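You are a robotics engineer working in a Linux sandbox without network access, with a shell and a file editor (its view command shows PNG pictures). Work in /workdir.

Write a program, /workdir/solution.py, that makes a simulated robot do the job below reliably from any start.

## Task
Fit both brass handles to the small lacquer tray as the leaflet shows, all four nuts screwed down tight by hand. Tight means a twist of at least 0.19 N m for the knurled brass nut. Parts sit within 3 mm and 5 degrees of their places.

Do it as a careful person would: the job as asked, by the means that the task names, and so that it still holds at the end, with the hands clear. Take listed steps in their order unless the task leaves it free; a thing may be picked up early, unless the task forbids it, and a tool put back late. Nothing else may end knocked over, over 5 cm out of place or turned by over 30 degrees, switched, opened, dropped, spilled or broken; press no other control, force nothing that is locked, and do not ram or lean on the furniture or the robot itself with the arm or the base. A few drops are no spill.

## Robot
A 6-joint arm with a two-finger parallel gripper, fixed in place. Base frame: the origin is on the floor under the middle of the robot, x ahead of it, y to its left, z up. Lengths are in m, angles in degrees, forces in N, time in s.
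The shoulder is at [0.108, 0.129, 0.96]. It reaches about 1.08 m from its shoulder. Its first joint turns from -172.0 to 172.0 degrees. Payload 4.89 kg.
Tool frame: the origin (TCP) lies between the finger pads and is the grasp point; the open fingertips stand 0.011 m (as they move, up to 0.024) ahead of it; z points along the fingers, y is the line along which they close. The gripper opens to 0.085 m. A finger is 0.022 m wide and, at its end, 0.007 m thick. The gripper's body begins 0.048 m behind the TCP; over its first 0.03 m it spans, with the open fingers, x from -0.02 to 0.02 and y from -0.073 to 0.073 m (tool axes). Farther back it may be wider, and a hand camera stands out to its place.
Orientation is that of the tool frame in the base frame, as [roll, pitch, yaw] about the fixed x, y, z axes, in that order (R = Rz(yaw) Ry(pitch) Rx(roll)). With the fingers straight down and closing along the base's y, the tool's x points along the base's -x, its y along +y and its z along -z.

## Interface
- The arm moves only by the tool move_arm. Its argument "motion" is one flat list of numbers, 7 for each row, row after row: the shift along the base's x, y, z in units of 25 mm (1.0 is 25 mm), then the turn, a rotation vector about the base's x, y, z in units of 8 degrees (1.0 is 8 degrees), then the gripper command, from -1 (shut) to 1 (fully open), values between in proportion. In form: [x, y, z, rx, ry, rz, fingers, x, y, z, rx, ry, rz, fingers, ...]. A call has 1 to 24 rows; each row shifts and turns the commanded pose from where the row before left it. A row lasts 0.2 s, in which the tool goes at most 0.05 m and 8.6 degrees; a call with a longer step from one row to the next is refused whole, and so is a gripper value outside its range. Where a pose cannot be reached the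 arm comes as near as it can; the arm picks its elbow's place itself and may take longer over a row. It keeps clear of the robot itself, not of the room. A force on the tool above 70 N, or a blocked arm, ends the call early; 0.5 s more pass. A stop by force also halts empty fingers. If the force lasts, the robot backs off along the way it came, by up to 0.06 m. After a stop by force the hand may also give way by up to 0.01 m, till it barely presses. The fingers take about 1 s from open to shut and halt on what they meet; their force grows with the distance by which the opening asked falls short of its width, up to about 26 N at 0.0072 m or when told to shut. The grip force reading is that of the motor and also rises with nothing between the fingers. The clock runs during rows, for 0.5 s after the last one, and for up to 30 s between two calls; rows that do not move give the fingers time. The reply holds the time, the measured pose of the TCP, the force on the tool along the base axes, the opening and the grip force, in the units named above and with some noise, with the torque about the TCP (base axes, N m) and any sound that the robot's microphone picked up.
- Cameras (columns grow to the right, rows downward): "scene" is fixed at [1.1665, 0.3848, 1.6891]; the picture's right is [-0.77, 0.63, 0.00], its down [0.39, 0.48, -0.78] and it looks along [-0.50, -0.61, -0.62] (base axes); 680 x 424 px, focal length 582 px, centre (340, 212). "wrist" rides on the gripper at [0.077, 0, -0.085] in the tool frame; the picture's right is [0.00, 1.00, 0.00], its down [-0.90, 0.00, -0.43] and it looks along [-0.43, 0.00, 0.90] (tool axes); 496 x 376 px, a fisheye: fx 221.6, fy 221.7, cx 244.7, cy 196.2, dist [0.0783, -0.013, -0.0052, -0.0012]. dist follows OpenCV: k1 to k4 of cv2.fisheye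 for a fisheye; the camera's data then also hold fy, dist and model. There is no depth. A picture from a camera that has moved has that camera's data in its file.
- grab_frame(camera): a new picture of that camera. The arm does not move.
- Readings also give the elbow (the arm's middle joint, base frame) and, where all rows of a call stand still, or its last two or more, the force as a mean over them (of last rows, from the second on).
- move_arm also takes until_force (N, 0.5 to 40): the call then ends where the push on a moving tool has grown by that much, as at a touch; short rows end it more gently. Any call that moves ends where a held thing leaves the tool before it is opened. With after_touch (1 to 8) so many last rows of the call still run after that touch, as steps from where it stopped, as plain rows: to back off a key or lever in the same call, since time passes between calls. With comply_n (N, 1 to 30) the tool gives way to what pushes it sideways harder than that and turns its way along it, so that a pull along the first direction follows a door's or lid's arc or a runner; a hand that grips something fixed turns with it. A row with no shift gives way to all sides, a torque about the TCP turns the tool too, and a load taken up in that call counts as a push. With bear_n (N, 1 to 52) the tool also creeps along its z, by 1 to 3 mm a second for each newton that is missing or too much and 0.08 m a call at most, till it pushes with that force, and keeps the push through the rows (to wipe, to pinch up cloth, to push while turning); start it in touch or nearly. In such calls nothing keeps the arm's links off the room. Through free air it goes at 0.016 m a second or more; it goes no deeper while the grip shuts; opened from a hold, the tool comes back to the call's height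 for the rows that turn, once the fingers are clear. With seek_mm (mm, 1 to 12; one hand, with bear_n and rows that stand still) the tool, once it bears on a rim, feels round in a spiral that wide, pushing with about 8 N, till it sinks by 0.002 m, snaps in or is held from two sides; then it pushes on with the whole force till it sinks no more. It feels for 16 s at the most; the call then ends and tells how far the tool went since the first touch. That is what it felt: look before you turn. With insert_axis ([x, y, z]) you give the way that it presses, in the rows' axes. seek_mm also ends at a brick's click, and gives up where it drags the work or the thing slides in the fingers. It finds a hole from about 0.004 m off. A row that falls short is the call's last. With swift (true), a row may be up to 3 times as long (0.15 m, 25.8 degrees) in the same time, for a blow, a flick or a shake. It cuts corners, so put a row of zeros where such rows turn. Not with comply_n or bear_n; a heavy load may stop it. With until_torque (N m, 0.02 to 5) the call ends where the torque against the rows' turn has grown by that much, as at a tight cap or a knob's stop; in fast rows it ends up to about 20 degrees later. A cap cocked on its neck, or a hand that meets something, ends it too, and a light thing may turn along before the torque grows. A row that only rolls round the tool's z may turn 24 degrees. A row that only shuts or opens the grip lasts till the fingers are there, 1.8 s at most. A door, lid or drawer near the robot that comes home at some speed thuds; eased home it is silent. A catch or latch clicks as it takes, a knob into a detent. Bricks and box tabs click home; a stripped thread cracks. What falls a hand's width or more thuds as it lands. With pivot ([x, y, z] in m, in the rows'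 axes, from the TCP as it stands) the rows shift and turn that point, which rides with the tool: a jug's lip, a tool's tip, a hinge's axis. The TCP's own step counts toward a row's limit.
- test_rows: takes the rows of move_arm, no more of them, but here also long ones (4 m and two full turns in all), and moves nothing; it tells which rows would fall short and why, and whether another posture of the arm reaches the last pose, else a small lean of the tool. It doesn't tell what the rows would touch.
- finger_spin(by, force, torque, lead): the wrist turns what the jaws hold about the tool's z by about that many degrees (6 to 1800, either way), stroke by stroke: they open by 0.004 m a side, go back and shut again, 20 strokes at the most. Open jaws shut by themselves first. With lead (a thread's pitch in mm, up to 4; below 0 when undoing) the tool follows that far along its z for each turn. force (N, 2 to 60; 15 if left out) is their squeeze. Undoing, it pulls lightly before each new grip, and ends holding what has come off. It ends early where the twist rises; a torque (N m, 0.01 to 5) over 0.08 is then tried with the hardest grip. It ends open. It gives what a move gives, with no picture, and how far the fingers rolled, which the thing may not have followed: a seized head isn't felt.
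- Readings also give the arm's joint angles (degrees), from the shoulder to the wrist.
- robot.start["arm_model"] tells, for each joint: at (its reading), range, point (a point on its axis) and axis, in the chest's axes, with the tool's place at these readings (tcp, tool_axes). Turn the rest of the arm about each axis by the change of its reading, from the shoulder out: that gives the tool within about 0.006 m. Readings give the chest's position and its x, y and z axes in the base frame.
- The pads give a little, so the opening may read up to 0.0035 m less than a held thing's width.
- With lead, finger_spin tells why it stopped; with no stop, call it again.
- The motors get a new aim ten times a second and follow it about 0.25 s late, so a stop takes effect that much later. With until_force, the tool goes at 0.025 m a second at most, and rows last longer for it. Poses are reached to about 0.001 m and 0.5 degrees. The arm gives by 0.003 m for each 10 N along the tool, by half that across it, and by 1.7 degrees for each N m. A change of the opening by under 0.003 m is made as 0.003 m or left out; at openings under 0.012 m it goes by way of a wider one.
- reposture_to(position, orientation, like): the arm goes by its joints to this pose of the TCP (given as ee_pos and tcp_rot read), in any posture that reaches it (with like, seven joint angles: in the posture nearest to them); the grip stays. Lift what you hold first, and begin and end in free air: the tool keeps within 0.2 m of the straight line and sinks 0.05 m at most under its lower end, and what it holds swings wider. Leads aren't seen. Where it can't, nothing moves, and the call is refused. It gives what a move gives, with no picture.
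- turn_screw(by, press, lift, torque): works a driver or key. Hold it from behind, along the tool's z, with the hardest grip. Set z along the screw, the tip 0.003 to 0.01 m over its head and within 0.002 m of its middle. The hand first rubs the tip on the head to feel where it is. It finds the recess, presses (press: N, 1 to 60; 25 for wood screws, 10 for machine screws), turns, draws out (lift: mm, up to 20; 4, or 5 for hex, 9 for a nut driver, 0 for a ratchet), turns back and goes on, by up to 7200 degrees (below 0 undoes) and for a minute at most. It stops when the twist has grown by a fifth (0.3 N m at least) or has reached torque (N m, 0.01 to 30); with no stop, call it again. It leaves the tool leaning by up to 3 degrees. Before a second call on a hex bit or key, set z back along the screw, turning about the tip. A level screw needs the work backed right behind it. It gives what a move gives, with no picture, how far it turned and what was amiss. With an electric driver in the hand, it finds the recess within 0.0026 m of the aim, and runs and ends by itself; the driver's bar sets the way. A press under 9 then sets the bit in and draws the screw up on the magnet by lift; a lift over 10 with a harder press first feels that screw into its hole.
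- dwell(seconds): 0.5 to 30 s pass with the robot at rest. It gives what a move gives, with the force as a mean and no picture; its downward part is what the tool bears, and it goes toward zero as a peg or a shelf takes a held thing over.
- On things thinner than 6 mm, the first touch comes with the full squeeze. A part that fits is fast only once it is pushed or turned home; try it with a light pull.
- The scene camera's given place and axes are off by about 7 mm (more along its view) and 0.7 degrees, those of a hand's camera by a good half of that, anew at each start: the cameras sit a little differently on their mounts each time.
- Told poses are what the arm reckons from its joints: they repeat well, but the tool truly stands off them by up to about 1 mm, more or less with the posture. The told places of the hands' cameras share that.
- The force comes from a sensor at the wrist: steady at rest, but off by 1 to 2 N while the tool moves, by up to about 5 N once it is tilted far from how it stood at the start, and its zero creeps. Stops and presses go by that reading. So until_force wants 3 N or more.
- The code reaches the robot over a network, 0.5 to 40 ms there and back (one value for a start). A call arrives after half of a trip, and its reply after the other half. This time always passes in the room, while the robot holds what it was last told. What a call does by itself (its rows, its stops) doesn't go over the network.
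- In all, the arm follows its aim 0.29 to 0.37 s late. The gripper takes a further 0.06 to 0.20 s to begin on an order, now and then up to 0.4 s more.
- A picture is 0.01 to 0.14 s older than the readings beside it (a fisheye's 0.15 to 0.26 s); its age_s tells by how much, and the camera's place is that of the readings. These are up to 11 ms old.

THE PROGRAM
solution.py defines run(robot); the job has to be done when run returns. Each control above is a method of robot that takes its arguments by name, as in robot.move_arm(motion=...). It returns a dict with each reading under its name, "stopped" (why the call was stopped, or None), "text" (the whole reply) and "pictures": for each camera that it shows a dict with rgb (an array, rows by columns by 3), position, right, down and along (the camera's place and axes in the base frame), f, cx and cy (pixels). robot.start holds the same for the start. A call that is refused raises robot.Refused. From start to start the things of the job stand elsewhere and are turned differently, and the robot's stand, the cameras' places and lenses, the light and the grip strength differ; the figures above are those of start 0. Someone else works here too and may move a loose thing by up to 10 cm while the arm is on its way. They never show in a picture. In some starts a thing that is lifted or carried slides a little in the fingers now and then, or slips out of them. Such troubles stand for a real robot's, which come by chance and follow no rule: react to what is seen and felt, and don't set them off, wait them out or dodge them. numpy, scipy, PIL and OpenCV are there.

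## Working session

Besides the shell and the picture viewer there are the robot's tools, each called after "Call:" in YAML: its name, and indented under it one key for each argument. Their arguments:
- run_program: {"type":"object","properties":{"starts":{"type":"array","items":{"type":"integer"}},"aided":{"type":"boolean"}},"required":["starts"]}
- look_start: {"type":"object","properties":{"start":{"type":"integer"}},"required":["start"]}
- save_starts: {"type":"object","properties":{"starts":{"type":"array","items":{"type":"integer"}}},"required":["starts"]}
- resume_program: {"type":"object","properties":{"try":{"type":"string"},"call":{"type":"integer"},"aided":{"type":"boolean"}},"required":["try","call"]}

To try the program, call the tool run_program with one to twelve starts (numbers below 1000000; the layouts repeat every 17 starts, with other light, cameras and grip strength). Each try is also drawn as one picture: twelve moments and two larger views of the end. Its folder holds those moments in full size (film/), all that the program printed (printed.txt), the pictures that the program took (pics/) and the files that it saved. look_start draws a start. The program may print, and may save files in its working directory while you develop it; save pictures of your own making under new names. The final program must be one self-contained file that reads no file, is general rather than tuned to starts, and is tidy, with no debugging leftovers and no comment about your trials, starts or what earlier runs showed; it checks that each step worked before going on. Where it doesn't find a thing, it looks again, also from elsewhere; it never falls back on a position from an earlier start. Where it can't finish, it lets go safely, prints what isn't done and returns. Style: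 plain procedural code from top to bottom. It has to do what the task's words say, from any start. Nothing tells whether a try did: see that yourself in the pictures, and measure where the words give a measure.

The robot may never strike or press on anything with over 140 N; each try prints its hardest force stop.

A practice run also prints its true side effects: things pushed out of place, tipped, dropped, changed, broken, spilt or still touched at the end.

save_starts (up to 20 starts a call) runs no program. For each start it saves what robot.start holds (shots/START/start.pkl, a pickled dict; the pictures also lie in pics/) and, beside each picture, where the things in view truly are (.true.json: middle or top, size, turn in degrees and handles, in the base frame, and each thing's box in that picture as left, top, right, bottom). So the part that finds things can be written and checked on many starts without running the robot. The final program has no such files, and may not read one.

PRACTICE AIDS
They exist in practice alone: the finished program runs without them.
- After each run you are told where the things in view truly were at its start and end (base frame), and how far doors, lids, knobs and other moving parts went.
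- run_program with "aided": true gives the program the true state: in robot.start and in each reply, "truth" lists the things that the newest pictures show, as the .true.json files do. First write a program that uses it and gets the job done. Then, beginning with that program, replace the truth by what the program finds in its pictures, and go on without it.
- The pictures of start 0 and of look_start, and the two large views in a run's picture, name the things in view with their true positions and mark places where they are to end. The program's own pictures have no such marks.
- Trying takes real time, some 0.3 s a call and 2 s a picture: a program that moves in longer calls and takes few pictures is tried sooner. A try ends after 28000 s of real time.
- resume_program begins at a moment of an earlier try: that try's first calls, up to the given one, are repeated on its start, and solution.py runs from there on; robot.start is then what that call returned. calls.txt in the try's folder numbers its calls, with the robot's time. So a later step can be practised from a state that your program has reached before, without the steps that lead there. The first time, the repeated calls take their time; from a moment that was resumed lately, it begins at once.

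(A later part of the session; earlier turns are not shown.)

Call:
run_program:
  starts: [25,35,48,50,52,54,56,58,60,61,65,66]

```text
start 25: the program ran to its end; ended at 1983 s after 1064 calls; force stops 0; side effects: none; picture: runs/029_start25/film.png
truly, at the start (base frame, m): small lacquer tray middle [0.256, -0.508, 0.809], turned -179.0 degrees; brass post middle [0.671, -0.418, 0.788], turned 120.0 degrees; brass post middle [0.647, -0.539, 0.788], turned -10.0 degrees; brass post middle [0.642, -0.373, 0.788], turned 6.0 degrees; brass post middle [0.642, -0.491, 0.788], turned -141.0 degrees; brass handle bar middle [0.605, -0.482, 0.783], turned -180.0 degrees; brass handle bar middle [0.551, -0.482, 0.783], turned -180.0 degrees; knurled brass nut middle [0.756, -0.371, 0.775], turned -126.0 degrees; knurled brass nut middle [0.712, -0.461, 0.78], turned 106.0 degrees; knurled brass nut middle [0.729, -0.528, 0.78], turned 85.0 degrees; knurled brass nut middle [0.762, -0.616, 0.772], turned 86.0 degrees
truly, at the end (base frame, m): small lacquer tray middle [0.256, -0.508, 0.809], turned -179.0 degrees; brass post middle [0.42, -0.608, 0.82], turned -67.0 degrees; brass post middle [0.416, -0.402, 0.82], turned -66.0 degrees; brass post middle [0.095, -0.614, 0.82], turned 148.0 degrees; brass handle bar middle [0.418, -0.505, 0.845], turned -179.0 degrees; brass handle bar middle [0.093, -0.511, 0.845], turned -179.0 degrees; knurled brass nut middle [0.421, -0.608, 0.862], turned 178.0 degrees; knurled brass nut middle [0.417, -0.402, 0.862], turned 28.0 degrees; knurled brass nut middle [0.095, -0.614, 0.862], turned 27.0 degrees; knurled brass nut middle [0.091, -0.408, 0.862], turned -164.0 degrees; teaspoon middle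 [-0.09, -0.69, 0.767], turned 80.0 degrees; tray leaflet middle [0.267, -0.746, 0.893], turned -180.0 degrees; right table drawer middle [-0.05, -0.51, 0.65], slid to 0.0 (shut 0.0, open 0.33)
truly, parts that move: remote power key slides from 0 (shut) to 2 (open) mm: -0 at the start, -0 to -0 on the way, -0 at the end; remote louder key slides from 0 (shut) to 2 (open) mm: -0 at the start, -0 to -0 on the way, -0 at the end; remote quieter key slides from 0 (shut) to 2 (open) mm: -0 at the start, -0 to -0 on the way, -0 at the end; remote channel key slides from 0 (shut) to 2 (open) mm: -0 at the start, -0 to -0 on the way, -0 at the end; left table drawer slides from 0 (shut) to 330 (open) mm: 0 at the start, 0 to 0 on the way, 0 at the end; remote mute key slides from 0 (shut) to 2 (open) mm: -0 at the start, -0 to -0 on the way, -0 at the end; spray trigger turns from 0 (shut) to 20 (open) degrees: -0 at the start, -0 to -0 on the way, -0 at the end; right table drawer slides from 0 (shut) to 330 (open) mm: 0 at the start, 0 to 0 on the way, 0 at the end
Setback: the post slipped out of the fingers
A nut holds 0.33 N m.
A nut holds 0.33 N m.
A nut holds 0.32 N m.
A nut holds 0.32 N m.
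Both handles are fitted and all four nuts are tight.

start 35: the program ran to its end; ended at 2490 s after 1422 calls; force stops 0; side effects: none; picture: runs/029_start35/film.png
truly, at the start (base frame, m): small lacquer tray middle [0.37, 0.224, 0.809], turned -92.0 degrees; brass post middle [0.45, 0.563, 0.788], turned 75.0 degrees; brass post middle [0.253, 0.543, 0.78], turned 41.0 degrees; brass post middle [0.411, 0.563, 0.788], turned 90.0 degrees; brass post middle [0.512, 0.592, 0.78], turned -168.0 degrees; brass handle bar middle [0.382, 0.505, 0.783], turned -90.0 degrees; brass handle bar middle [0.382, 0.451, 0.783], turned -90.0 degrees; knurled brass nut middle [0.252, 0.652, 0.772], turned -3.0 degrees; knurled brass nut middle [0.353, 0.618, 0.78], turned 90.0 degrees; knurled brass nut middle [0.399, 0.657, 0.775], turned 160.0 degrees; knurled brass nut middle [0.472, 0.636, 0.78], turned -54.0 degrees; handle parts board middle [0.382, 0.535, 0.77], turned -90.0 degrees; left table drawer middle [0.41, 0.55, 0.65], slid to 0.0 (shut 0.0, open 0.33); television remote middle [0.619, 0.53, 0.772], turned 180.0 degrees; sponge middle [0.6, 0.65, 0.776]
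truly, at the end (base frame, m): small lacquer tray middle [0.37, 0.223, 0.809], turned -92.0 degrees; brass post middle [0.478, 0.383, 0.82], turned 35.0 degrees; brass post middle [0.262, 0.064, 0.82], turned -25.0 degrees; brass post middle [0.467, 0.057, 0.82], turned 31.0 degrees; brass post middle [0.272, 0.389, 0.82], turned 98.0 degrees; brass handle bar middle [0.364, 0.06, 0.845], turned -92.0 degrees; brass handle bar middle [0.375, 0.385, 0.845], turned -92.0 degrees; knurled brass nut middle [0.478, 0.382, 0.862], turned -82.0 degrees; knurled brass nut middle [0.261, 0.063, 0.862], turned -92.0 degrees; knurled brass nut middle [0.467, 0.056, 0.862], turned 43.0 degrees; knurled brass nut middle [0.272, 0.389, 0.862], turned -110.0 degrees; tray leaflet middle [0.636, 0.129, 0.893], turned -85.0 degrees
truly, parts that move: left table drawer slides from 0 (shut) to 330 (open) mm: 0 at the start, 0 to 0 on the way, 0 at the end; remote power key slides from 0 (shut) to 2 (open) mm: -0 at the start, -0 to -0 on the way, -0 at the end; remote louder key slides from 0 (shut) to 2 (open) mm: -0 at the start, -0 to -0 on the way, -0 at the end; remote quieter key slides from 0 (shut) to 2 (open) mm: -0 at the start, -0 to -0 on the way, -0 at the end; remote channel key slides from 0 (shut) to 2 (open) mm: -0 at the start, -0 to -0 on the way, -0 at the end; remote mute key slides from 0 (shut) to 2 (open) mm: -0 at the start, -0 to -0 on the way, -0 at the end; table lamp switch slides from 0 (shut) to 2 (open) mm: -0 at the start, -0 to -0 on the way, -0 at the end; spray trigger turns from 0 (shut) to 20 (open) degrees: -0 at the start, -0 to -0 on the way, -0 at the end
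A nut holds 0.27 N m.
A nut holds 0.23 N m.
Setback: the nut slipped out of the fingers
Setback: the fingers did not close on the nut
A nut holds 0.32 N m.
Setback: something is in the way of the fingers at the nut
A nut holds 0.32 N m.
Both handles are fitted and all four nuts are tight.

start 48: the program ran to its end; ended at 2823 s after 1660 calls; force stops 0; side effects: none; picture: runs/029_start48/film.png
truly, at the start (base frame, m): small lacquer tray middle [0.167, -0.436, 0.809], turned -175.0 degrees; brass post middle [0.582, -0.368, 0.788], turned 175.0 degrees; brass post middle [0.569, -0.415, 0.788], turned -155.0 degrees; brass post middle [0.671, -0.342, 0.768], turned 91.0 degrees; brass post middle [0.563, -0.519, 0.788], turned 0.0 degrees; brass handle bar middle [0.505, -0.432, 0.783], turned 180.0 degrees; brass handle bar middle [0.451, -0.432, 0.783], turned 180.0 degrees; knurled brass nut middle [0.574, -0.303, 0.776], turned 0.0 degrees; knurled brass nut middle [0.618, -0.403, 0.78], turned 0.0 degrees; knurled brass nut middle [0.582, -0.481, 0.78], turned -111.0 degrees; knurled brass nut middle [0.667, -0.514, 0.773], turned -110.0 degrees
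truly, at the end (base frame, m): small lacquer tray middle [0.168, -0.434, 0.809], turned -175.0 degrees; brass post middle [0.014, -0.55, 0.82], turned 147.0 degrees; brass post middle [-0.003, -0.345, 0.82], turned 118.0 degrees; brass post middle [0.321, -0.317, 0.82], turned -49.0 degrees; brass handle bar middle [0.006, -0.448, 0.845], turned -175.0 degrees; brass handle bar middle [0.329, -0.42, 0.845], turned -175.0 degrees; knurled brass nut middle [0.014, -0.551, 0.862], turned -95.0 degrees; knurled brass nut middle [0.321, -0.317, 0.862], turned -161.0 degrees; knurled brass nut middle [-0.004, -0.346, 0.862], turned 97.0 degrees; tray leaflet middle [0.114, -0.704, 0.893], turned -178.0 degrees; teaspoon middle [-0.19, -0.64, 0.767], turned 80.0 degrees
truly, parts that move: remote power key slides from 0 (shut) to 2 (open) mm: -0 at the start, -0 to -0 on the way, -0 at the end; remote louder key slides from 0 (shut) to 2 (open) mm: -0 at the start, -0 to -0 on the way, -0 at the end; remote quieter key slides from 0 (shut) to 2 (open) mm: -0 at the start, -0 to -0 on the way, -0 at the end; remote channel key slides from 0 (shut) to 2 (open) mm: -0 at the start, -0 to -0 on the way, -0 at the end; left table drawer slides from 0 (shut) to 330 (open) mm: 0 at the start, 0 to 0 on the way, 0 at the end; remote mute key slides from 0 (shut) to 2 (open) mm: -0 at the start, -0 to -0 on the way, -0 at the end; spray trigger turns from 0 (shut) to 20 (open) degrees: -0 at the start, -0 to -0 on the way, -0 at the end; right table drawer slides from 0 (shut) to 330 (open) mm: 0 at the start, 0 to 0 on the way, 0 at the end
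Setback: the post slipped out of the fingers
A nut holds 0.28 N m.
Setback: the nut slipped out of the fingers
A nut holds 0.36 N m.
A nut holds 0.34 N m.
Setback: the nut did not find its stud
A nut holds 0.39 N m.
Both handles are fitted and all four nuts are tight.

start 50: the program ran to its end; ended at 2249 s after 1352 calls; force stops 0; side effects: none; picture: runs/029_start50/film.png
truly, at the start (base frame, m): small lacquer tray middle [0.298, -0.536, 0.809], turned -172.0 degrees; brass post middle [0.774, -0.66, 0.78], turned 116.0 degrees; brass post middle [0.72, -0.597, 0.788], turned -109.0 degrees; brass post middle [0.803, -0.511, 0.78], turned -33.0 degrees; brass post middle [0.696, -0.645, 0.788], turned -56.0 degrees; brass handle bar middle [0.655, -0.532, 0.783], turned 180.0 degrees; brass handle bar middle [0.601, -0.532, 0.783], turned 180.0 degrees; knurled brass nut middle [0.696, -0.428, 0.78], turned 103.0 degrees; knurled brass nut middle [0.76, -0.511, 0.78], turned -28.0 degrees; knurled brass nut middle [0.768, -0.561, 0.78], turned 0.0 degrees; knurled brass nut middle [0.768, -0.619, 0.78], turned 0.0 degrees
truly, at the end (base frame, m): small lacquer tray middle [0.298, -0.536, 0.809], turned -172.0 degrees; brass post middle [0.123, -0.457, 0.82], turned -16.0 degrees; brass post middle [0.445, -0.411, 0.82], turned -150.0 degrees; brass post middle [0.151, -0.66, 0.82], turned -66.0 degrees; brass post middle [0.473, -0.616, 0.82], turned 31.0 degrees; brass handle bar middle [0.459, -0.514, 0.845], turned -172.0 degrees; brass handle bar middle [0.137, -0.559, 0.845], turned -172.0 degrees; knurled brass nut middle [0.122, -0.457, 0.862], turned -32.0 degrees; knurled brass nut middle [0.151, -0.661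, 0.862], turned -69.0 degrees; knurled brass nut middle [0.474, -0.615, 0.862], turned -37.0 degrees; knurled brass nut middle [0.445, -0.411, 0.862], turned -129.0 degrees; teaspoon middle [-0.04, -0.74, 0.767], turned 80.0 degrees; right table drawer middle [0.0, -0.56, 0.65], slid to 0.0 (shut 0.0, open 0.33)
truly, parts that move: right table drawer slides from 0 (shut) to 330 (open) mm: 0 at the start, 0 to 0 on the way, 0 at the end; remote power key slides from 0 (shut) to 2 (open) mm: -0 at the start, -0 to -0 on the way, -0 at the end; remote channel key slides from 0 (shut) to 2 (open) mm: -0 at the start, -0 to -0 on the way, -0 at the end; remote louder key slides from 0 (shut) to 2 (open) mm: -0 at the start, -0 to -0 on the way, -0 at the end; remote quieter key slides from 0 (shut) to 2 (open) mm: -0 at the start, -0 to -0 on the way, -0 at the end; left table drawer slides from 0 (shut) to 330 (open) mm: 0 at the start, 0 to 0 on the way, 0 at the end; remote mute key slides from 0 (shut) to 2 (open) mm: -0 at the start, -0 to -0 on the way, -0 at the end
Setback: the nut slipped out of the fingers
Setback: something is in the way of the fingers at the nut
A nut holds 0.34 N m.
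A nut holds 0.34 N m.
A nut holds 0.24 N m.
Setback: something is in the way of the fingers at the nut
Setback: something is in the way of the fingers at the nut
A nut holds 0.28 N m.
Both handles are fitted and all four nuts are tight.

start 52: the program ran to its end; ended at 1993 s after 1102 calls; force stops 0; side effects: none; picture: runs/029_start52/film.png
truly, at the start (base frame, m): small lacquer tray middle [0.37, 0.224, 0.809], turned -92.0 degrees; brass post middle [0.45, 0.563, 0.788], turned 75.0 degrees; brass post middle [0.253, 0.543, 0.78], turned 41.0 degrees; brass post middle [0.411, 0.563, 0.788], turned 90.0 degrees; brass post middle [0.512, 0.592, 0.78], turned -168.0 degrees; brass handle bar middle [0.382, 0.505, 0.783], turned -90.0 degrees; brass handle bar middle [0.382, 0.451, 0.783], turned -90.0 degrees; knurled brass nut middle [0.252, 0.652, 0.772], turned -3.0 degrees; knurled brass nut middle [0.353, 0.618, 0.78], turned 90.0 degrees; knurled brass nut middle [0.399, 0.657, 0.775], turned 160.0 degrees; knurled brass nut middle [0.472, 0.636, 0.78], turned -54.0 degrees
truly, at the end (base frame, m): small lacquer tray middle [0.369, 0.225, 0.809], turned -92.0 degrees; brass post middle [0.467, 0.06, 0.82], turned 37.0 degrees; brass post middle [0.476, 0.386, 0.82], turned -25.0 degrees; brass post middle [0.261, 0.066, 0.82], turned 36.0 degrees; brass post middle [0.27, 0.392, 0.82], turned 111.0 degrees; brass handle bar middle [0.364, 0.063, 0.845], turned -92.0 degrees; brass handle bar middle [0.374, 0.388, 0.845], turned -92.0 degrees; knurled brass nut middle [0.477, 0.385, 0.862], turned -73.0 degrees; knurled brass nut middle [0.468, 0.06, 0.862], turned 22.0 degrees; knurled brass nut middle [0.262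, 0.065, 0.862], turned 98.0 degrees; knurled brass nut middle [0.271, 0.391, 0.862], turned -114.0 degrees; tray leaflet middle [0.636, 0.129, 0.893], turned -85.0 degrees
truly, parts that move: left table drawer slides from 0 (shut) to 330 (open) mm: 0 at the start, 0 to 0 on the way, 0 at the end; remote power key slides from 0 (shut) to 2 (open) mm: -0 at the start, -0 to -0 on the way, -0 at the end; remote louder key slides from 0 (shut) to 2 (open) mm: -0 at the start, -0 to -0 on the way, -0 at the end; remote quieter key slides from 0 (shut) to 2 (open) mm: -0 at the start, -0 to -0 on the way, -0 at the end; remote channel key slides from 0 (shut) to 2 (open) mm: -0 at the start, -0 to -0 on the way, -0 at the end; remote mute key slides from 0 (shut) to 2 (open) mm: -0 at the start, -0 to -0 on the way, -0 at the end; spray trigger turns from 0 (shut) to 20 (open) degrees: -0 at the start, -0 to -0 on the way, -0 at the end; table lamp switch slides from 0 (shut) to 2 (open) mm: -0 at the start, -0 to -0 on the way, -0 at the end
A nut holds 0.40 N m.
Setback: the fingers did not close on the nut
A nut holds 0.35 N m.
A nut holds 0.39 N m.
A nut holds 0.26 N m.
Both handles are fitted and all four nuts are tight.

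start 54: the program ran to its end; ended at 1731 s after 958 calls; force stops 0; side effects: none; picture: runs/029_start54/film.png
truly, at the start (base frame, m): small lacquer tray middle [0.215, -0.536, 0.809], turned 179.0 degrees; brass post middle [0.589, -0.418, 0.788], turned -76.0 degrees; brass post middle [0.645, -0.481, 0.788], turned 177.0 degrees; brass post middle [0.674, -0.519, 0.788], turned 139.0 degrees; brass post middle [0.652, -0.661, 0.78], turned -174.0 degrees; brass handle bar middle [0.555, -0.532, 0.783], turned 180.0 degrees; brass handle bar middle [0.501, -0.532, 0.783], turned 180.0 degrees; knurled brass nut middle [0.693, -0.402, 0.775], turned 65.0 degrees; knurled brass nut middle [0.706, -0.455, 0.775], turned 94.0 degrees; knurled brass nut middle [0.668, -0.561, 0.78], turned 0.0 degrees; knurled brass nut middle [0.668, -0.619, 0.78], turned 0.0 degrees; handle parts board middle [0.585, -0.532, 0.77], turned 180.0 degrees
truly, at the end (base frame, m): small lacquer tray middle [0.217, -0.534, 0.809], turned 179.0 degrees; brass post middle [0.056, -0.427, 0.82], turned -159.0 degrees; brass post middle [0.382, -0.435, 0.82], turned 132.0 degrees; brass post middle [0.377, -0.642, 0.82], turned 112.0 degrees; brass post middle [0.051, -0.634, 0.82], turned 156.0 degrees; brass handle bar middle [0.38, -0.537, 0.845], turned 178.0 degrees; brass handle bar middle [0.054, -0.53, 0.845], turned 179.0 degrees; knurled brass nut middle [0.051, -0.634, 0.862], turned 8.0 degrees; knurled brass nut middle [0.056, -0.428, 0.862], turned 54.0 degrees; knurled brass nut middle [0.377, -0.641, 0.862], turned -50.0 degrees; knurled brass nut middle [0.382, -0.435, 0.862], turned -44.0 degrees; right table drawer middle [-0.1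, -0.56, 0.65], slid to 0.0 (shut 0.0, open 0.33); teaspoon middle [-0.14, -0.74, 0.767], turned 80.0 degrees; tray leaflet middle [0.26, -0.793, 0.893], turned -178.0 degrees
truly, parts that move: right table drawer slides from 0 (shut) to 330 (open) mm: 0 at the start, 0 to 0 on the way, 0 at the end; remote power key slides from 0 (shut) to 2 (open) mm: -0 at the start, -0 to -0 on the way, -0 at the end; remote louder key slides from 0 (shut) to 2 (open) mm: -0 at the start, -0 to -0 on the way, -0 at the end; remote quieter key slides from 0 (shut) to 2 (open) mm: -0 at the start, -0 to -0 on the way, -0 at the end; remote channel key slides from 0 (shut) to 2 (open) mm: -0 at the start, -0 to -0 on the way, -0 at the end; left table drawer slides from 0 (shut) to 330 (open) mm: 0 at the start, 0 to 0 on the way, 0 at the end; remote mute key slides from 0 (shut) to 2 (open) mm: -0 at the start, -0 to -0 on the way, -0 at the end
A nut holds 0.27 N m.
A nut holds 0.25 N m.
A nut holds 0.21 N m.
A nut holds 0.22 N m.
Both handles are fitted and all four nuts are tight.

start 56: the program ran to its end; ended at 2202 s after 1265 calls; force stops 0; side effects: none; picture: runs/029_start56/film.png
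truly, at the start (base frame, m): small lacquer tray middle [0.162, -0.604, 0.809], turned -177.0 degrees; brass post middle [0.569, -0.524, 0.788], turned 73.0 degrees; brass post middle [0.569, -0.455, 0.78], turned -6.0 degrees; brass post middle [0.55, -0.573, 0.788], turned 177.0 degrees; brass post middle [0.586, -0.664, 0.788], turned -132.0 degrees; brass handle bar middle [0.489, -0.586, 0.783], turned 177.0 degrees; brass handle bar middle [0.435, -0.583, 0.783], turned 177.0 degrees; knurled brass nut middle [0.649, -0.463, 0.772], turned -16.0 degrees; knurled brass nut middle [0.603, -0.562, 0.78], turned -3.0 degrees; knurled brass nut middle [0.653, -0.597, 0.772], turned 64.0 degrees; knurled brass nut middle [0.654, -0.682, 0.772], turned 5.0 degrees; handle parts board middle [0.519, -0.587, 0.77], turned 177.0 degrees
truly, at the end (base frame, m): small lacquer tray middle [0.162, -0.604, 0.809], turned -177.0 degrees; brass post middle [0.005, -0.716, 0.82], turned 41.0 degrees; brass post middle [-0.006, -0.511, 0.82], turned -110.0 degrees; brass post middle [0.33, -0.699, 0.82], turned 161.0 degrees; brass post middle [0.32, -0.494, 0.82], turned -154.0 degrees; brass handle bar middle [0.324, -0.596, 0.845], turned -177.0 degrees; brass handle bar middle [0.0, -0.614, 0.845], turned -177.0 degrees; knurled brass nut middle [0.33, -0.699, 0.862], turned -72.0 degrees; knurled brass nut middle [0.32, -0.493, 0.862], turned -39.0 degrees; knurled brass nut middle [0.005, -0.716, 0.862], turned 26.0 degrees; knurled brass nut middle [-0.006, -0.51, 0.862], turned -126.0 degrees; teaspoon middle [-0.19, -0.79, 0.767], turned 80.0 degrees; right table drawer middle [-0.15, -0.61, 0.65], slid to 0.0 (shut 0.0, open 0.33)
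truly, parts that move: remote power key slides from 0 (shut) to 2 (open) mm: -0 at the start, -0 to -0 on the way, -0 at the end; remote louder key slides from 0 (shut) to 2 (open) mm: -0 at the start, -0 to -0 on the way, -0 at the end; remote quieter key slides from 0 (shut) to 2 (open) mm: -0 at the start, -0 to -0 on the way, -0 at the end; remote channel key slides from 0 (shut) to 2 (open) mm: -0 at the start, -0 to -0 on the way, -0 at the end; left table drawer slides from 0 (shut) to 330 (open) mm: 0 at the start, 0 to 0 on the way, 0 at the end; remote mute key slides from 0 (shut) to 2 (open) mm: -0 at the start, -0 to -0 on the way, -0 at the end; right table drawer slides from 0 (shut) to 330 (open) mm: 0 at the start, 0 to 0 on the way, 0 at the end
Setback: the post slipped out of the fingers
A nut holds 0.35 N m.
Setback: the arm does not get there
Setback: the nut slipped out of the fingers
A nut holds 0.25 N m.
A nut holds 0.38 N m.
A nut holds 0.31 N m.
Both handles are fitted and all four nuts are tight.

start 58: the program ran to its end; ended at 2578 s after 1530 calls; force stops 0; side effects: none; picture: runs/029_start58/film.png
truly, at the start (base frame, m): small lacquer tray middle [0.196, -0.485, 0.809], turned 178.0 degrees; brass post middle [0.565, -0.329, 0.768], turned 4.0 degrees; brass post middle [0.555, -0.626, 0.768], turned -166.0 degrees; brass post middle [0.416, -0.45, 0.78], turned 147.0 degrees; brass post middle [0.54, -0.483, 0.788], turned 118.0 degrees; brass handle bar middle [0.505, -0.482, 0.783], turned 180.0 degrees; brass handle bar middle [0.451, -0.482, 0.783], turned 180.0 degrees; knurled brass nut middle [0.618, -0.395, 0.78], turned 0.0 degrees; knurled brass nut middle [0.641, -0.449, 0.78],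 turned 173.0 degrees; knurled brass nut middle [0.634, -0.524, 0.78], turned 25.0 degrees; knurled brass nut middle [0.618, -0.569, 0.78], turned 0.0 degrees; tray leaflet middle [0.181, -0.738, 0.893], turned -177.0 degrees; teaspoon middle [-0.19, -0.69, 0.767], turned 80.0 degrees
truly, at the end (base frame, m): small lacquer tray middle [0.197, -0.483, 0.809], turned 178.0 degrees; brass post middle [0.362, -0.385, 0.82], turned 155.0 degrees; brass post middle [0.037, -0.375, 0.82], turned 111.0 degrees; brass post middle [0.356, -0.59, 0.82], turned 66.0 degrees; brass post middle [0.03, -0.581, 0.82], turned 27.0 degrees; brass handle bar middle [0.359, -0.487, 0.845], turned 178.0 degrees; brass handle bar middle [0.034, -0.478, 0.845], turned 178.0 degrees; knurled brass nut middle [0.362, -0.385, 0.862], turned -68.0 degrees; knurled brass nut middle [0.356, -0.591, 0.862], turned 114.0 degrees; knurled brass nut middle [0.031, -0.581, 0.862], turned -34.0 degrees; knurled brass nut middle [0.037, -0.375, 0.862], turned -67.0 degrees; tray leaflet middle [0.181, -0.738, 0.893], turned -177.0 degrees
truly, parts that move: remote power key slides from 0 (shut) to 2 (open) mm: -0 at the start, -0 to -0 on the way, -0 at the end; right table drawer slides from 0 (shut) to 330 (open) mm: 0 at the start, 0 to 0 on the way, 0 at the end; remote louder key slides from 0 (shut) to 2 (open) mm: -0 at the start, -0 to -0 on the way, -0 at the end; remote quieter key slides from 0 (shut) to 2 (open) mm: -0 at the start, -0 to -0 on the way, -0 at the end; remote channel key slides from 0 (shut) to 2 (open) mm: -0 at the start, -0 to -0 on the way, -0 at the end; left table drawer slides from 0 (shut) to 330 (open) mm: 0 at the start, 0 to 0 on the way, 0 at the end;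 remote mute key slides from 0 (shut) to 2 (open) mm: -0 at the start, -0 to -0 on the way, -0 at the end; spray trigger turns from 0 (shut) to 20 (open) degrees: -0 at the start, -0 to -0 on the way, -0 at the end
Setback: something is in the way of the fingers at the post
Setback: something is in the way of the fingers at the post
Setback: something is in the way of the fingers at the post
Setback: no pose for it is within reach
Setback: the bar slipped out of the fingers
A nut holds 0.72 N m.
A nut holds 0.54 N m.
A nut holds 0.50 N m.
A nut holds 0.71 N m.
Both handles are fitted and all four nuts are tight.

start 60: the program ran to its end; ended at 1571 s after 1269 calls; force stops 0; side effects: handle post1 on the floor; picture: runs/029_start60/film.png
truly, at the start (base frame, m): small lacquer tray middle [0.35, -0.467, 0.809], turned -178.0 degrees; brass post middle [0.82, -0.509, 0.768], turned -90.0 degrees; brass post middle [0.769, -0.305, 0.78], turned -65.0 degrees; brass post middle [0.714, -0.303, 0.78], turned 91.0 degrees; brass post middle [0.69, -0.545, 0.788], turned 155.0 degrees; brass handle bar middle [0.655, -0.432, 0.783], turned 180.0 degrees; brass handle bar middle [0.601, -0.432, 0.783], turned 180.0 degrees; knurled brass nut middle [0.768, -0.345, 0.78], turned 0.0 degrees; knurled brass nut middle [0.712, -0.383, 0.78], turned -168.0 degrees; knurled brass nut middle [0.772, -0.442, 0.78], turned -90.0 degrees; knurled brass nut middle [0.821, -0.562, 0.772], turned 131.0 degrees; tray leaflet middle [0.391, -0.718, 0.893], turned -180.0 degrees
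truly, at the end (base frame, m): small lacquer tray middle [0.35, -0.467, 0.809], turned -178.0 degrees; brass post middle [0.19, -0.576, 0.82], turned -110.0 degrees; brass post middle [0.571, 0.601, 0.008], turned 65.0 degrees; brass post middle [0.516, -0.565, 0.82], turned 44.0 degrees; brass post middle [0.509, -0.359, 0.82], turned 93.0 degrees; brass handle bar middle [0.655, -0.432, 0.783], turned 180.0 degrees; brass handle bar middle [0.601, -0.432, 0.783], turned 180.0 degrees; knurled brass nut middle [0.768, -0.345, 0.78], turned 0.0 degrees; knurled brass nut middle [0.712, -0.383, 0.78], turned -168.0 degrees; knurled brass nut middle [0.772, -0.442, 0.78], turned -90.0 degrees; knurled brass nut middle [0.821, -0.562, 0.772], turned 131.0 degrees; tray leaflet middle [0.391, -0.718, 0.893], turned -180.0 degrees; teaspoon middle [-0.04, -0.64, 0.767], turned 80.0 degrees; tumbler middle [0.12, -0.87, 0.806], turned 180.0 degrees; milk jug middle [-0.03, -0.84, 0.81], turned -180.0 degrees; mug middle [-0.16, -0.65, 0.807], turned 150.0 degrees
truly, parts that move: left table drawer slides from 0 (shut) to 330 (open) mm: 0 at the start, 0 to 0 on the way, 0 at the end; right table drawer slides from 0 (shut) to 330 (open) mm: 0 at the start, 0 to 0 on the way, 0 at the end; remote power key slides from 0 (shut) to 2 (open) mm: -0 at the start, -0 to -0 on the way, -0 at the end; remote louder key slides from 0 (shut) to 2 (open) mm: -0 at the start, -0 to -0 on the way, -0 at the end; remote quieter key slides from 0 (shut) to 2 (open) mm: -0 at the start, -0 to -0 on the way, -0 at the end; remote channel key slides from 0 (shut) to 2 (open) mm: -0 at the start, -0 to -0 on the way, -0 at the end; remote mute key slides from 0 (shut) to 2 (open) mm: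 -0 at the start, -0 to -0 on the way, -0 at the end
Setback: the post slipped out of the fingers
Setback: the post slipped out of the fingers
Setback: something is in the way of the fingers at the post
Setback: no loose post is in sight
Setback: no loose post is in sight
Setback: no loose post is in sight
Setback: no loose post is in sight
Setback: no loose post is in sight
Setback: no loose post is in sight
Not done: the near right post, the left bar, the right bar, the near left nut, the far left nut, the far right nut, the near right nut

start 61: the program ran to its end; ended at 2406 s after 1337 calls; force stops 0; side effects: none; picture: runs/029_start61/film.png
truly, at the start (base frame, m): small lacquer tray middle [0.261, -0.445, 0.809], turned -172.0 degrees; brass post middle [0.646, -0.5, 0.788], turned 71.0 degrees; brass post middle [0.613, -0.403, 0.788], turned 0.0 degrees; brass post middle [0.593, -0.509, 0.788], turned 50.0 degrees; brass post middle [0.649, -0.304, 0.78], turned 68.0 degrees; brass handle bar middle [0.555, -0.432, 0.783], turned 180.0 degrees; brass handle bar middle [0.501, -0.432, 0.783], turned 180.0 degrees; knurled brass nut middle [0.65, -0.372, 0.78], turned 80.0 degrees; knurled brass nut middle [0.734, -0.39, 0.773], turned 157.0 degrees; knurled brass nut middle [0.597, -0.465, 0.78], turned 34.0 degrees; knurled brass nut middle [0.656, -0.592, 0.772], turned -158.0 degrees; handle parts board middle [0.585, -0.432, 0.77], turned -180.0 degrees
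truly, at the end (base frame, m): small lacquer tray middle [0.262, -0.444, 0.809], turned -172.0 degrees; brass post middle [0.408, -0.319, 0.82], turned 31.0 degrees; brass post middle [0.115, -0.569, 0.82], turned -89.0 degrees; brass post middle [0.086, -0.364, 0.82], turned 31.0 degrees; brass handle bar middle [0.101, -0.467, 0.845], turned -172.0 degrees; brass handle bar middle [0.422, -0.42, 0.845], turned -172.0 degrees; knurled brass nut middle [0.115, -0.569, 0.862], turned 29.0 degrees; knurled brass nut middle [0.409, -0.319, 0.862], turned -110.0 degrees; knurled brass nut middle [0.086, -0.365, 0.862], turned 50.0 degrees; tray leaflet middle [0.25, -0.705, 0.893], turned 180.0 degrees; teaspoon middle [-0.14, -0.64, 0.767], turned 80.0 degrees
truly, parts that move: left table drawer slides from 0 (shut) to 330 (open) mm: 0 at the start, 0 to 0 on the way, 0 at the end; remote power key slides from 0 (shut) to 2 (open) mm: -0 at the start, -0 to -0 on the way, -0 at the end; remote louder key slides from 0 (shut) to 2 (open) mm: -0 at the start, -0 to -0 on the way, -0 at the end; remote quieter key slides from 0 (shut) to 2 (open) mm: -0 at the start, -0 to -0 on the way, -0 at the end; remote channel key slides from 0 (shut) to 2 (open) mm: -0 at the start, -0 to -0 on the way, -0 at the end; remote mute key slides from 0 (shut) to 2 (open) mm: -0 at the start, -0 to -0 on the way, -0 at the end
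A nut holds 0.50 N m.
A nut holds 0.38 N m.
A nut holds 0.57 N m.
Setback: something is in the way of the fingers at the nut
A nut holds 0.42 N m.
Both handles are fitted and all four nuts are tight.

start 65: the program ran to its end; ended at 2178 s after 1115 calls; force stops 0; side effects: none; picture: runs/029_start65/film.png
truly, at the start (base frame, m): small lacquer tray middle [0.167, -0.436, 0.809], turned -175.0 degrees; brass post middle [0.582, -0.368, 0.788], turned 175.0 degrees; brass post middle [0.569, -0.415, 0.788], turned -155.0 degrees; brass post middle [0.671, -0.342, 0.768], turned 91.0 degrees; brass post middle [0.563, -0.519, 0.788], turned 0.0 degrees; brass handle bar middle [0.505, -0.432, 0.783], turned 180.0 degrees; brass handle bar middle [0.451, -0.432, 0.783], turned 180.0 degrees; knurled brass nut middle [0.574, -0.303, 0.776], turned 0.0 degrees; knurled brass nut middle [0.618, -0.403, 0.78], turned 0.0 degrees; knurled brass nut middle [0.582, -0.481, 0.78], turned -111.0 degrees; knurled brass nut middle [0.667, -0.514, 0.773], turned -110.0 degrees; handle parts board middle [0.535, -0.432, 0.77], turned -180.0 degrees; remote power key middle [0.522, -0.6, 0.784], slid to -0.0 (shut 0.0, open 0.002); remote louder key middle [0.52, -0.634, 0.784], slid to -0.0 (shut 0.0, open 0.002); remote channel key middle [0.54, -0.634, 0.784], slid to -0.0 (shut 0.0, open 0.002); remote quieter key middle [0.52, -0.658, 0.784], slid to -0.0 (shut 0.0, open 0.002)
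truly, at the end (base frame, m): small lacquer tray middle [0.167, -0.435, 0.809], turned -175.0 degrees; brass post middle [-0.005, -0.348, 0.82], turned 118.0 degrees; brass post middle [0.014, -0.553, 0.82], turned -49.0 degrees; brass handle bar middle [0.329, -0.42, 0.845], turned -175.0 degrees; brass handle bar middle [0.005, -0.45, 0.845], turned -175.0 degrees; knurled brass nut middle [-0.005, -0.348, 0.862], turned -173.0 degrees; knurled brass nut middle [0.014, -0.553, 0.862], turned 78.0 degrees; tray leaflet middle [0.114, -0.704, 0.893], turned -178.0 degrees; teaspoon middle [-0.19, -0.64, 0.767], turned 80.0 degrees
truly, parts that move: remote power key slides from 0 (shut) to 2 (open) mm: -0 at the start, -0 to -0 on the way, -0 at the end; remote louder key slides from 0 (shut) to 2 (open) mm: -0 at the start, -0 to -0 on the way, -0 at the end; remote channel key slides from 0 (shut) to 2 (open) mm: -0 at the start, -0 to -0 on the way, -0 at the end; remote quieter key slides from 0 (shut) to 2 (open) mm: -0 at the start, -0 to -0 on the way, -0 at the end; left table drawer slides from 0 (shut) to 330 (open) mm: 0 at the start, 0 to 0 on the way, 0 at the end; remote mute key slides from 0 (shut) to 2 (open) mm: -0 at the start, -0 to -0 on the way, -0 at the end; right table drawer slides from 0 (shut) to 330 (open) mm: 0 at the start, 0 to 0 on the way, 0 at the end
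A nut holds 0.33 N m.
A nut holds 0.46 N m.
A nut holds 0.33 N m.
A nut holds 0.33 N m.
Both handles are fitted and all four nuts are tight.

start 66: the program ran to its end; ended at 1806 s after 1015 calls; force stops 0; side effects: none; picture: runs/029_start66/film.png
truly, at the start (base frame, m): small lacquer tray middle [0.373, -0.48, 0.809], turned 178.0 degrees; brass post middle [0.805, -0.589, 0.78], turned 134.0 degrees; brass post middle [0.709, -0.33, 0.768], turned 6.0 degrees; brass post middle [0.713, -0.511, 0.788], turned 0.0 degrees; brass post middle [0.703, -0.479, 0.788], turned -175.0 degrees; brass handle bar middle [0.655, -0.482, 0.783], turned -180.0 degrees; brass handle bar middle [0.601, -0.482, 0.783], turned -180.0 degrees; knurled brass nut middle [0.786, -0.369, 0.78], turned 133.0 degrees; knurled brass nut middle [0.768, -0.453, 0.78], turned 0.0 degrees; knurled brass nut middle [0.768, -0.511, 0.78], turned 0.0 degrees; knurled brass nut middle [0.744, -0.613, 0.775], turned -73.0 degrees
truly, at the end (base frame, m): small lacquer tray middle [0.372, -0.479, 0.809], turned 178.0 degrees; brass post middle [0.538, -0.382, 0.82], turned 1.0 degrees; brass post middle [0.213, -0.371, 0.82], turned 65.0 degrees; brass post middle [0.206, -0.577, 0.82], turned -36.0 degrees; brass post middle [0.531, -0.588, 0.82], turned 148.0 degrees; brass handle bar middle [0.209, -0.473, 0.845], turned 178.0 degrees; brass handle bar middle [0.534, -0.484, 0.845], turned 178.0 degrees; knurled brass nut middle [0.538, -0.382, 0.862], turned 67.0 degrees; knurled brass nut middle [0.206, -0.577, 0.862], turned -60.0 degrees; knurled brass nut middle [0.213, -0.371, 0.862], turned -60.0 degrees; knurled brass nut middle [0.532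, -0.588, 0.862], turned 175.0 degrees
truly, parts that move: remote power key slides from 0 (shut) to 2 (open) mm: -0 at the start, -0 to -0 on the way, -0 at the end; remote louder key slides from 0 (shut) to 2 (open) mm: -0 at the start, -0 to -0 on the way, -0 at the end; remote quieter key slides from 0 (shut) to 2 (open) mm: -0 at the start, -0 to -0 on the way, -0 at the end; remote channel key slides from 0 (shut) to 2 (open) mm: -0 at the start, -0 to -0 on the way, -0 at the end; left table drawer slides from 0 (shut) to 330 (open) mm: 0 at the start, 0 to 0 on the way, 0 at the end; remote mute key slides from 0 (shut) to 2 (open) mm: -0 at the start, -0 to -0 on the way, -0 at the end; right table drawer slides from 0 (shut) to 330 (open) mm: 0 at the start, 0 to 0 on the way, 0 at the end
A nut holds 0.43 N m.
A nut holds 0.38 N m.
A nut holds 0.31 N m.
A nut holds 0.31 N m.
Both handles are fitted and all four nuts are tight.
```

```bash
cd /workdir && cmp main.py solution.py && cp main.py backup_029.py; grep -vE " tap | rim |circle" runs/029_start60/trace.txt | cut -c1-150 | awk '/STEP the far right post/{f=1} f' | grep -v "found \(nut\|bar\)" | head -60
```

```text
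393.7 STEP the far right post
393.7   chose 91.7995 0 crowding 0.0
393.7   chose 1.7995 0 crowding 0.0
402.8 look post [ 0.8197 -0.5099  0.7682] [ 1.   -0.01  0.01] 0.414 moved [ 0.     -0.     -0.0012]
402.8   chose 179.5461 -15 crowding 0.0
433.1   grip [-0.0004 -0.0001  0.0012] 0.0164 28.9 [-1.  -1.   2.9]
436.8 SETBACK the post slipped out of the fingers
439.8   follow [ 0.0001 -0.0001 -0.0118] 56
486.1 found post [ 0.7169 -0.4773  0.7769] [ 0.97 -0.24  0.03] 0.4991
486.1   chose 91.7876 0 crowding 0.0
486.1   chose 46.7876 0 crowding 0.0
517.6 look post [ 0.7171 -0.4772  0.7766] [ 0.97 -0.25  0.05] 0.5712 moved [ 0.0002  0.0002 -0.0003]
517.6   chose 165.7459 0 crowding 0.0
535.8   touched 0.0123 [0.  1.  0.7]
535.8 SETBACK something is in the way of the fingers at the post
540.9   follow [-0.0002 -0.0002  0.0101] 56
586.8 found post [ 0.7168 -0.4774  0.7769] [ 0.97 -0.23  0.01] 0.5048
586.8   chose 91.7977 0 crowding 0.0
586.8   chose 46.7977 0 crowding 0.0
620.4 look post [ 0.7169 -0.4772  0.7769] [-0.97  0.23  0.02] 0.598 moved [ 0.0001  0.0001 -0.    ]
620.4   chose 76.7747 0 crowding 0.0
645.3   grip [ 0.0003  0.0003 -0.    ] 0.04 28.7 [-0.7  0.8  0.3]
650.4   chose 91.9206 0 crowding 0.0
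661.8   set [ 0.0005  0.0002 -0.0007] [-0.9  0.2  1. ]
664.9   chose 46.801 0 crowding 0.0
670.9 look post [ 0.3196 -0.4681  0.775 ] [-1.   -0.03 -0.  ] 0.9076 moved [-0.0006  0.0006  0.0003]
693.9   grip [ 0.001  -0.      0.0003] 0.0164 28.1 [-1.4  1.1  0.8]
695.8   chose 181.801 50 crowding 0.0
712.1   set [-0.0003  0.0004 -0.0008] [-1.   0.9  1.4]
715.2   chose 46.801 0 crowding 0.0
723.8 look post [ 0.3182 -0.4691  0.786 ] [0. 0. 1.] 0.7555 moved [-0.0012 -0.0006  0.0007]
749.1   grip [ 0.0001 -0.0002 -0.0001] 0.0164 29.0 [-0.2  0.7  0. ]
776.9   seat [ 0.1897 -0.5765  0.8228] [-0.3  0.2  0.2]
781.6 STEP the near right post
781.6   chose 91.6013 0 crowding 0.0
827.8 SETBACK no loose post is in sight
855.1   follow [0.0002 0.0008 0.2798] 56
901.1   chose 91.8811 0 crowding 0.0
968.4 SETBACK no loose post is in sight
1000.7   follow [ 0.0003  0.0002 -0.0286] 56
1045.8   chose 91.8524 0 crowding 0.0
1116.6 SETBACK no loose post is in sight
1146.8   follow [-0.0005 -0.      0.0111] 56
1192.0   chose 91.8635 0 crowding 0.0
1260.7 SETBACK no loose post is in sight
1291.0   follow [ 0.0004 -0.0001 -0.0241] 56
1337.6   chose 91.8394 0 crowding 0.0
1406.1 SETBACK no loose post is in sight
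1434.0   follow [-0.0001  0.0001 -0.0164] 56
1479.1   chose 91.8229 0 crowding 0.0
1545.7 SETBACK no loose post is in sight
1545.7 STEP the left bar
1545.7 STEP the right bar
1545.7 STEP the near left nut
1545.7 STEP the far left nut
1545.7 STEP the far right nut
1545.7 STEP the near right nut
```

```bash
cd /workdir && grep -vE " tap | rim |circle" runs/029_start60/trace.txt | cut -c1-150 | awk '/STEP the far right post/{exit} {print}' | grep -v "found \(nut\|bar\)" | head -50; for s in 35 50 52 56 58 61 48; do echo "== $s"; grep -B4 "SETBACK" runs/029_start$s/trace.txt | grep -vE " tap | rim |circle|turned|^--" | cut -c1-140; done
```

```text
0.0 STEP the near left post
4.6 spotted [ 0.35  -0.465  3.   ] [ 0.3508 -0.472   1.8459 -0.      0.0007 -0.0017 -0.0028  0.0048  0.002 ] 71
42.0 tray [ 0.3494 -0.468   1.774  -0.0024 -0.0011 -0.0016  0.0018  0.0064  0.0033] 292
61.6 found post [ 0.6892 -0.5455  0.7908] [-0.   -0.01  1.  ] 0.6122
61.6 found post [ 0.7688 -0.3047  0.7796] [ 0.   -0.05  1.  ] 0.4579
61.6 found post [ 0.7142 -0.3036  0.7801] [-0.02 -0.06  1.  ] 0.3846
61.6 found post [ 0.8191 -0.5099  0.7692] [1.   0.02 0.04] 0.4077
61.6   chose 91.774 0 crowding 0.0
61.6   chose 271.774 0 crowding 0.0
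81.7 look post [ 0.6894 -0.5451  0.7903] [0.   0.01 1.  ] 0.6633 moved [ 0.0003  0.0004 -0.0006]
81.7   chose 154.0385 0 crowding 0.0
104.9   grip [ 0.0002 -0.0002 -0.0002] 0.018 28.5 [-0.6  0.4 -0.1]
109.8   chose 91.8249 0 crowding 0.0
119.8   set [-0.0004 -0.      0.0021] [-0.9 -0.3  0.1]
122.7   chose 46.8249 0 crowding 0.0
128.6 look post [ 0.3185 -0.4703  0.786 ] [0. 0. 1.] 0.7507 moved [-0.0007 -0.0012 -0.0022]
149.6   grip [ 0.0001 -0.0009 -0.0003] 0.018 29.0 [-0.6 -0.1  0.1]
174.3   seat [ 0.5088 -0.3592  0.8205] [-0.3 -0.1 -0.6]
179.1 STEP the far left post
179.1   chose 91.7567 0 crowding 0.0
179.1   chose 46.7567 0 crowding 0.0
186.6 look post [ 0.7687 -0.3061  0.7828] [-0.   -0.02  1.  ] 0.5735 moved [-0.0001 -0.0014  0.0032]
186.6   chose 130.238 0 crowding 0.0808
204.7   grip [ 0.0004  0.     -0.0009] 0.0168 28.8 [0.2 0.8 0.1]
206.5 SETBACK the post slipped out of the fingers
210.1   follow [-0.0001 -0.0006  0.0432] 56
256.5 found post [ 0.7141 -0.3039  0.7801] [-0.01 -0.06  1.  ] 0.3836
256.5 found post [ 0.8197 -0.5099  0.7694] [ 1.   -0.    0.02] 0.3752
256.5   chose 91.7999 0 crowding 0.0
256.5   chose 46.7999 0 crowding 0.0
291.8 look post [ 0.7138 -0.3045  0.7818] [ 0. -0.  1.] 0.509 moved [-0.0002 -0.0006  0.0018]
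291.8   chose 137.4664 0 crowding 0.0
310.4   grip [-0.0003  0.0002 -0.0003] 0.018 29.2 [-0.4 -0.2  0.6]
315.7   chose 91.8514 0 crowding 0.0
325.9   set [0.0002 0.0003 0.0017] [-0.5 -0.6  0. ]
328.8   chose 46.8514 0 crowding 0.0
334.5 look post [ 0.3194 -0.4689  0.786 ] [0. 0. 1.] 0.7676 moved [-0.0004 -0.0003 -0.0017]
359.9   grip [ 0.0005 -0.0001  0.0009] 0.018 28.8 [-0.5 -0.5  0.3]
388.9   seat [ 0.5162 -0.5657  0.8205] [-0.8 -0.9  0.3]
== 35
1378.9   chose 133.0792 0 crowding 0.0
1385.4 look nut [0.3553 0.6187 0.7793] [-0.04  0.02  1.  ] 0.8455 moved [0.0007 0.0005 0.0011]
1385.4   chose 239.5608 0 crowding 0.0
1407.3   grip [-0.0002 -0.0003  0.0006] 0.0252 20.0 [-0.6 -0.6  1.3]
1410.9 SETBACK the nut slipped out of the fingers
1498.3 look nut [0.4003 0.6573 0.7739] [-0.01  0.33  0.95] 0.7588 moved [ 0.0006  0.0006 -0.0003]
1498.3   chose 226.9523 0 crowding 0.0
1518.4   touched 0.007 [-0.4 -0.1  2.2]
1521.8   grip [-0.0001 -0.0001  0.0099] 0.0 14.9 [-0.9 -0.3  0.9]
1523.5 SETBACK the fingers did not close on the nut
1876.3   chose 402.8181 0 crowding 0.0
1884.4 look nut [0.4796 0.4143 0.7723] [ 0.37  0.88 -0.29] 0.4826 moved [-0.0003  0.0002 -0.0005]
1884.4   chose 247.0691 15 crowding 19.7097
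1901.4   touched 0.0356 [-0.7  0.3  0.6]
1901.4 SETBACK something is in the way of the fingers at the nut
== 50
706.5   chose 53.0276 0 crowding 0.0
715.1 look nut [ 0.6957 -0.4287  0.7796] [-0.02  0.01  1.  ] 0.8859 moved [-0.      0.0001  0.001 ]
715.1   chose 493.5417 0 crowding 0.0
734.9   grip [-0.0002 -0.0004  0.0003] 0.0252 20.8 [-0.1 -0.3  1.6]
736.5 SETBACK the nut slipped out of the fingers
797.1   chose 53.06 0 crowding 0.0
834.9 look nut [ 0.6818 -0.4362  0.7792] [-0.03  0.01  1.  ] 0.8984 moved [-0.0001  0.      0.0004]
834.9   chose 500.5254 0 crowding 0.0
859.7   touched 0.0076 [-0.2  0.1  1.6]
859.7 SETBACK something is in the way of the fingers at the nut
1759.9   chose 52.8065 0 crowding 0.0
1768.2 look nut [ 0.682  -0.4362  0.7794] [-0.04  0.02  1.  ] 0.8777 moved [ 0.0004 -0.0002  0.0009]
1768.2   chose 457.4007 0 crowding 0.0
1788.4   touched 0.0078 [ 0.5 -0.6  0.9]
1788.4 SETBACK something is in the way of the fingers at the nut
1850.6   chose 52.9438 0 crowding 0.0
1878.0 look nut [ 0.6822 -0.4363  0.7792] [-0.02 -0.02  1.  ] 0.8822 moved [ 0.0002 -0.0002  0.0003]
1878.0   chose 183.0852 0 crowding 0.0
1901.8   touched 0.0071 [ 0.3 -0.4  1.2]
1901.8 SETBACK something is in the way of the fingers at the nut
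== 52
1045.9 look nut [0.2523 0.6531 0.7707] [-0.01 -0.01  1.  ] 0.6128 moved [-0.0008  0.0003 -0.0015]
1045.9   chose -119.2534 0 crowding 0.0
1067.3   touched 0.0058 [0.5 0.3 0.1]
1070.6   grip [-0.0002 -0.0003  0.009 ] 0.0 24.1 [ 0.3 -0.2 -0.7]
1072.0 SETBACK the fingers did not close on the nut
== 56
387.4   chose 47.9284 0 crowding 0.0
396.4 look post [ 0.5696 -0.4557  0.7822] [-0.01 -0.04  1.  ] 0.4109 moved [ 0.0007 -0.0003  0.0024]
396.4   chose 125.776 0 crowding 0.0
414.0   grip [ 0.0003 -0.0006  0.0003] 0.0178 26.8 [0.2 0.9 1. ]
415.8 SETBACK the post slipped out of the fingers
1100.2   chose 317.8611 0 crowding 0.0
1108.4 look nut [ 0.6539 -0.6827  0.7708] [-0.02  0.02  1.  ] 0.6271 moved [ 0.001  -0.     -0.0013]
1108.4   chose 188.6474 0 crowding 0.0
1118.5   detour
1123.0 SETBACK the arm does not get there
1252.4   chose 47.9328 0 crowding 0.0
1258.3 look nut [ 0.1324 -0.6071  0.7775] [0. 0. 1.] 0.8957 moved [-0.0002 -0.0002  0.0007]
1279.9   grip [-0.0002  0.0004  0.0003] 0.0252 26.7 [-0.4  0.4  1.5]
1281.7 SETBACK the nut slipped out of the fingers
== 58
62.2   chose 673.2753 0 crowding 0.0
76.1 look post [ 0.5532 -0.6251  0.7697] [ 0.24 -0.97  0.09] 0.494 moved [ 0.0006 -0.     -0.0002]
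76.1   chose -76.2587 30 crowding 0.0
100.2   touched 0.0211 [-0.5  0.6  0.8]
100.2 SETBACK something is in the way of the fingers at the post
585.5   chose 673.2009 0 crowding 0.0
595.8 look post [ 0.5532 -0.6252  0.7688] [ 0.24 -0.97  0.01] 0.4852 moved [ 0.0006 -0.0001 -0.0009]
595.8   chose 13.9283 0 crowding 0.0
611.1   touched 0.0196 [ 0.  -0.4  0.1]
611.1 SETBACK something is in the way of the fingers at the post
672.6   chose 673.3057 0 crowding 0.0
713.6 look post [ 0.5529 -0.6251  0.7689] [ 0.25 -0.97  0.05] 0.4894 moved [ 0.0002 -0.0001 -0.0011]
713.6   chose -75.7385 30 crowding 0.0
740.0   touched 0.0234 [-1.1  0.3  0.8]
740.0 SETBACK something is in the way of the fingers at the post
805.3 found nut [ 0.6164 -0.3948  0.7796] [ 0.   -0.01  1.  ] 0.8089
805.3 found post [ 0.5526 -0.6249  0.7695] [-0.21  0.98  0.03] 0.6816
805.3 found post [ 0.8829 -0.721   0.7803] [-0.95 -0.22  0.21] 0.3037
805.3   chose 538.3303 20 crowding 0.0
805.3 SETBACK no pose for it is within reach
1096.1 look bar [ 0.4504 -0.4821  0.783 ] [0. 1. 0.] 0.6318 moved [0. 0. 0.]
1096.1   chose 90.0 0 crowding 0.0
1111.9   loose bar [ 0.4504 -0.4821  0.7826]
1131.4   grip [-0.0004  0.0002  0.0003] 0.0181 43.9 [-0.5  1.5  0.5]
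1133.2 SETBACK the bar slipped out of the fingers
== 61
1910.9   chose 323.1048 0 crowding 0.0
1919.2 look nut [ 0.5962 -0.4658  0.7793] [-0.01  0.    1.  ] 0.8017 moved [ 0.0001 -0.0007 -0.0016]
1919.2   chose 492.7833 0 crowding 0.0
1945.1   touched 0.0073 [-0.1  0.7  0.5]
1945.1 SETBACK something is in the way of the fingers at the nut
== 48
318.7   chose 50.629 0 crowding 0.0
324.2 look post [ 0.1373 -0.4377  0.786 ] [0. 0. 1.] 0.7665 moved [-0.0008  0.0001 -0.0028]
350.4   grip [-0.0004 -0.0003  0.0007] 0.0168 27.0 [-1.4 -0.5  0. ]
352.0 SETBACK the post slipped out of the fingers
1263.5   chose 50.7178 0 crowding 0.0
1269.1 look nut [ 0.1371 -0.4383  0.7775] [0. 0. 1.] 0.8872 moved [-0.0003  0.0002 -0.0001]
1297.5   grip [0.0007 0.0001 0.0003] 0.0255 26.9 [-0.8 -0.9  0.6]
1298.8 SETBACK the nut slipped out of the fingers
2376.9 SETBACK the nut did not find its stud
```

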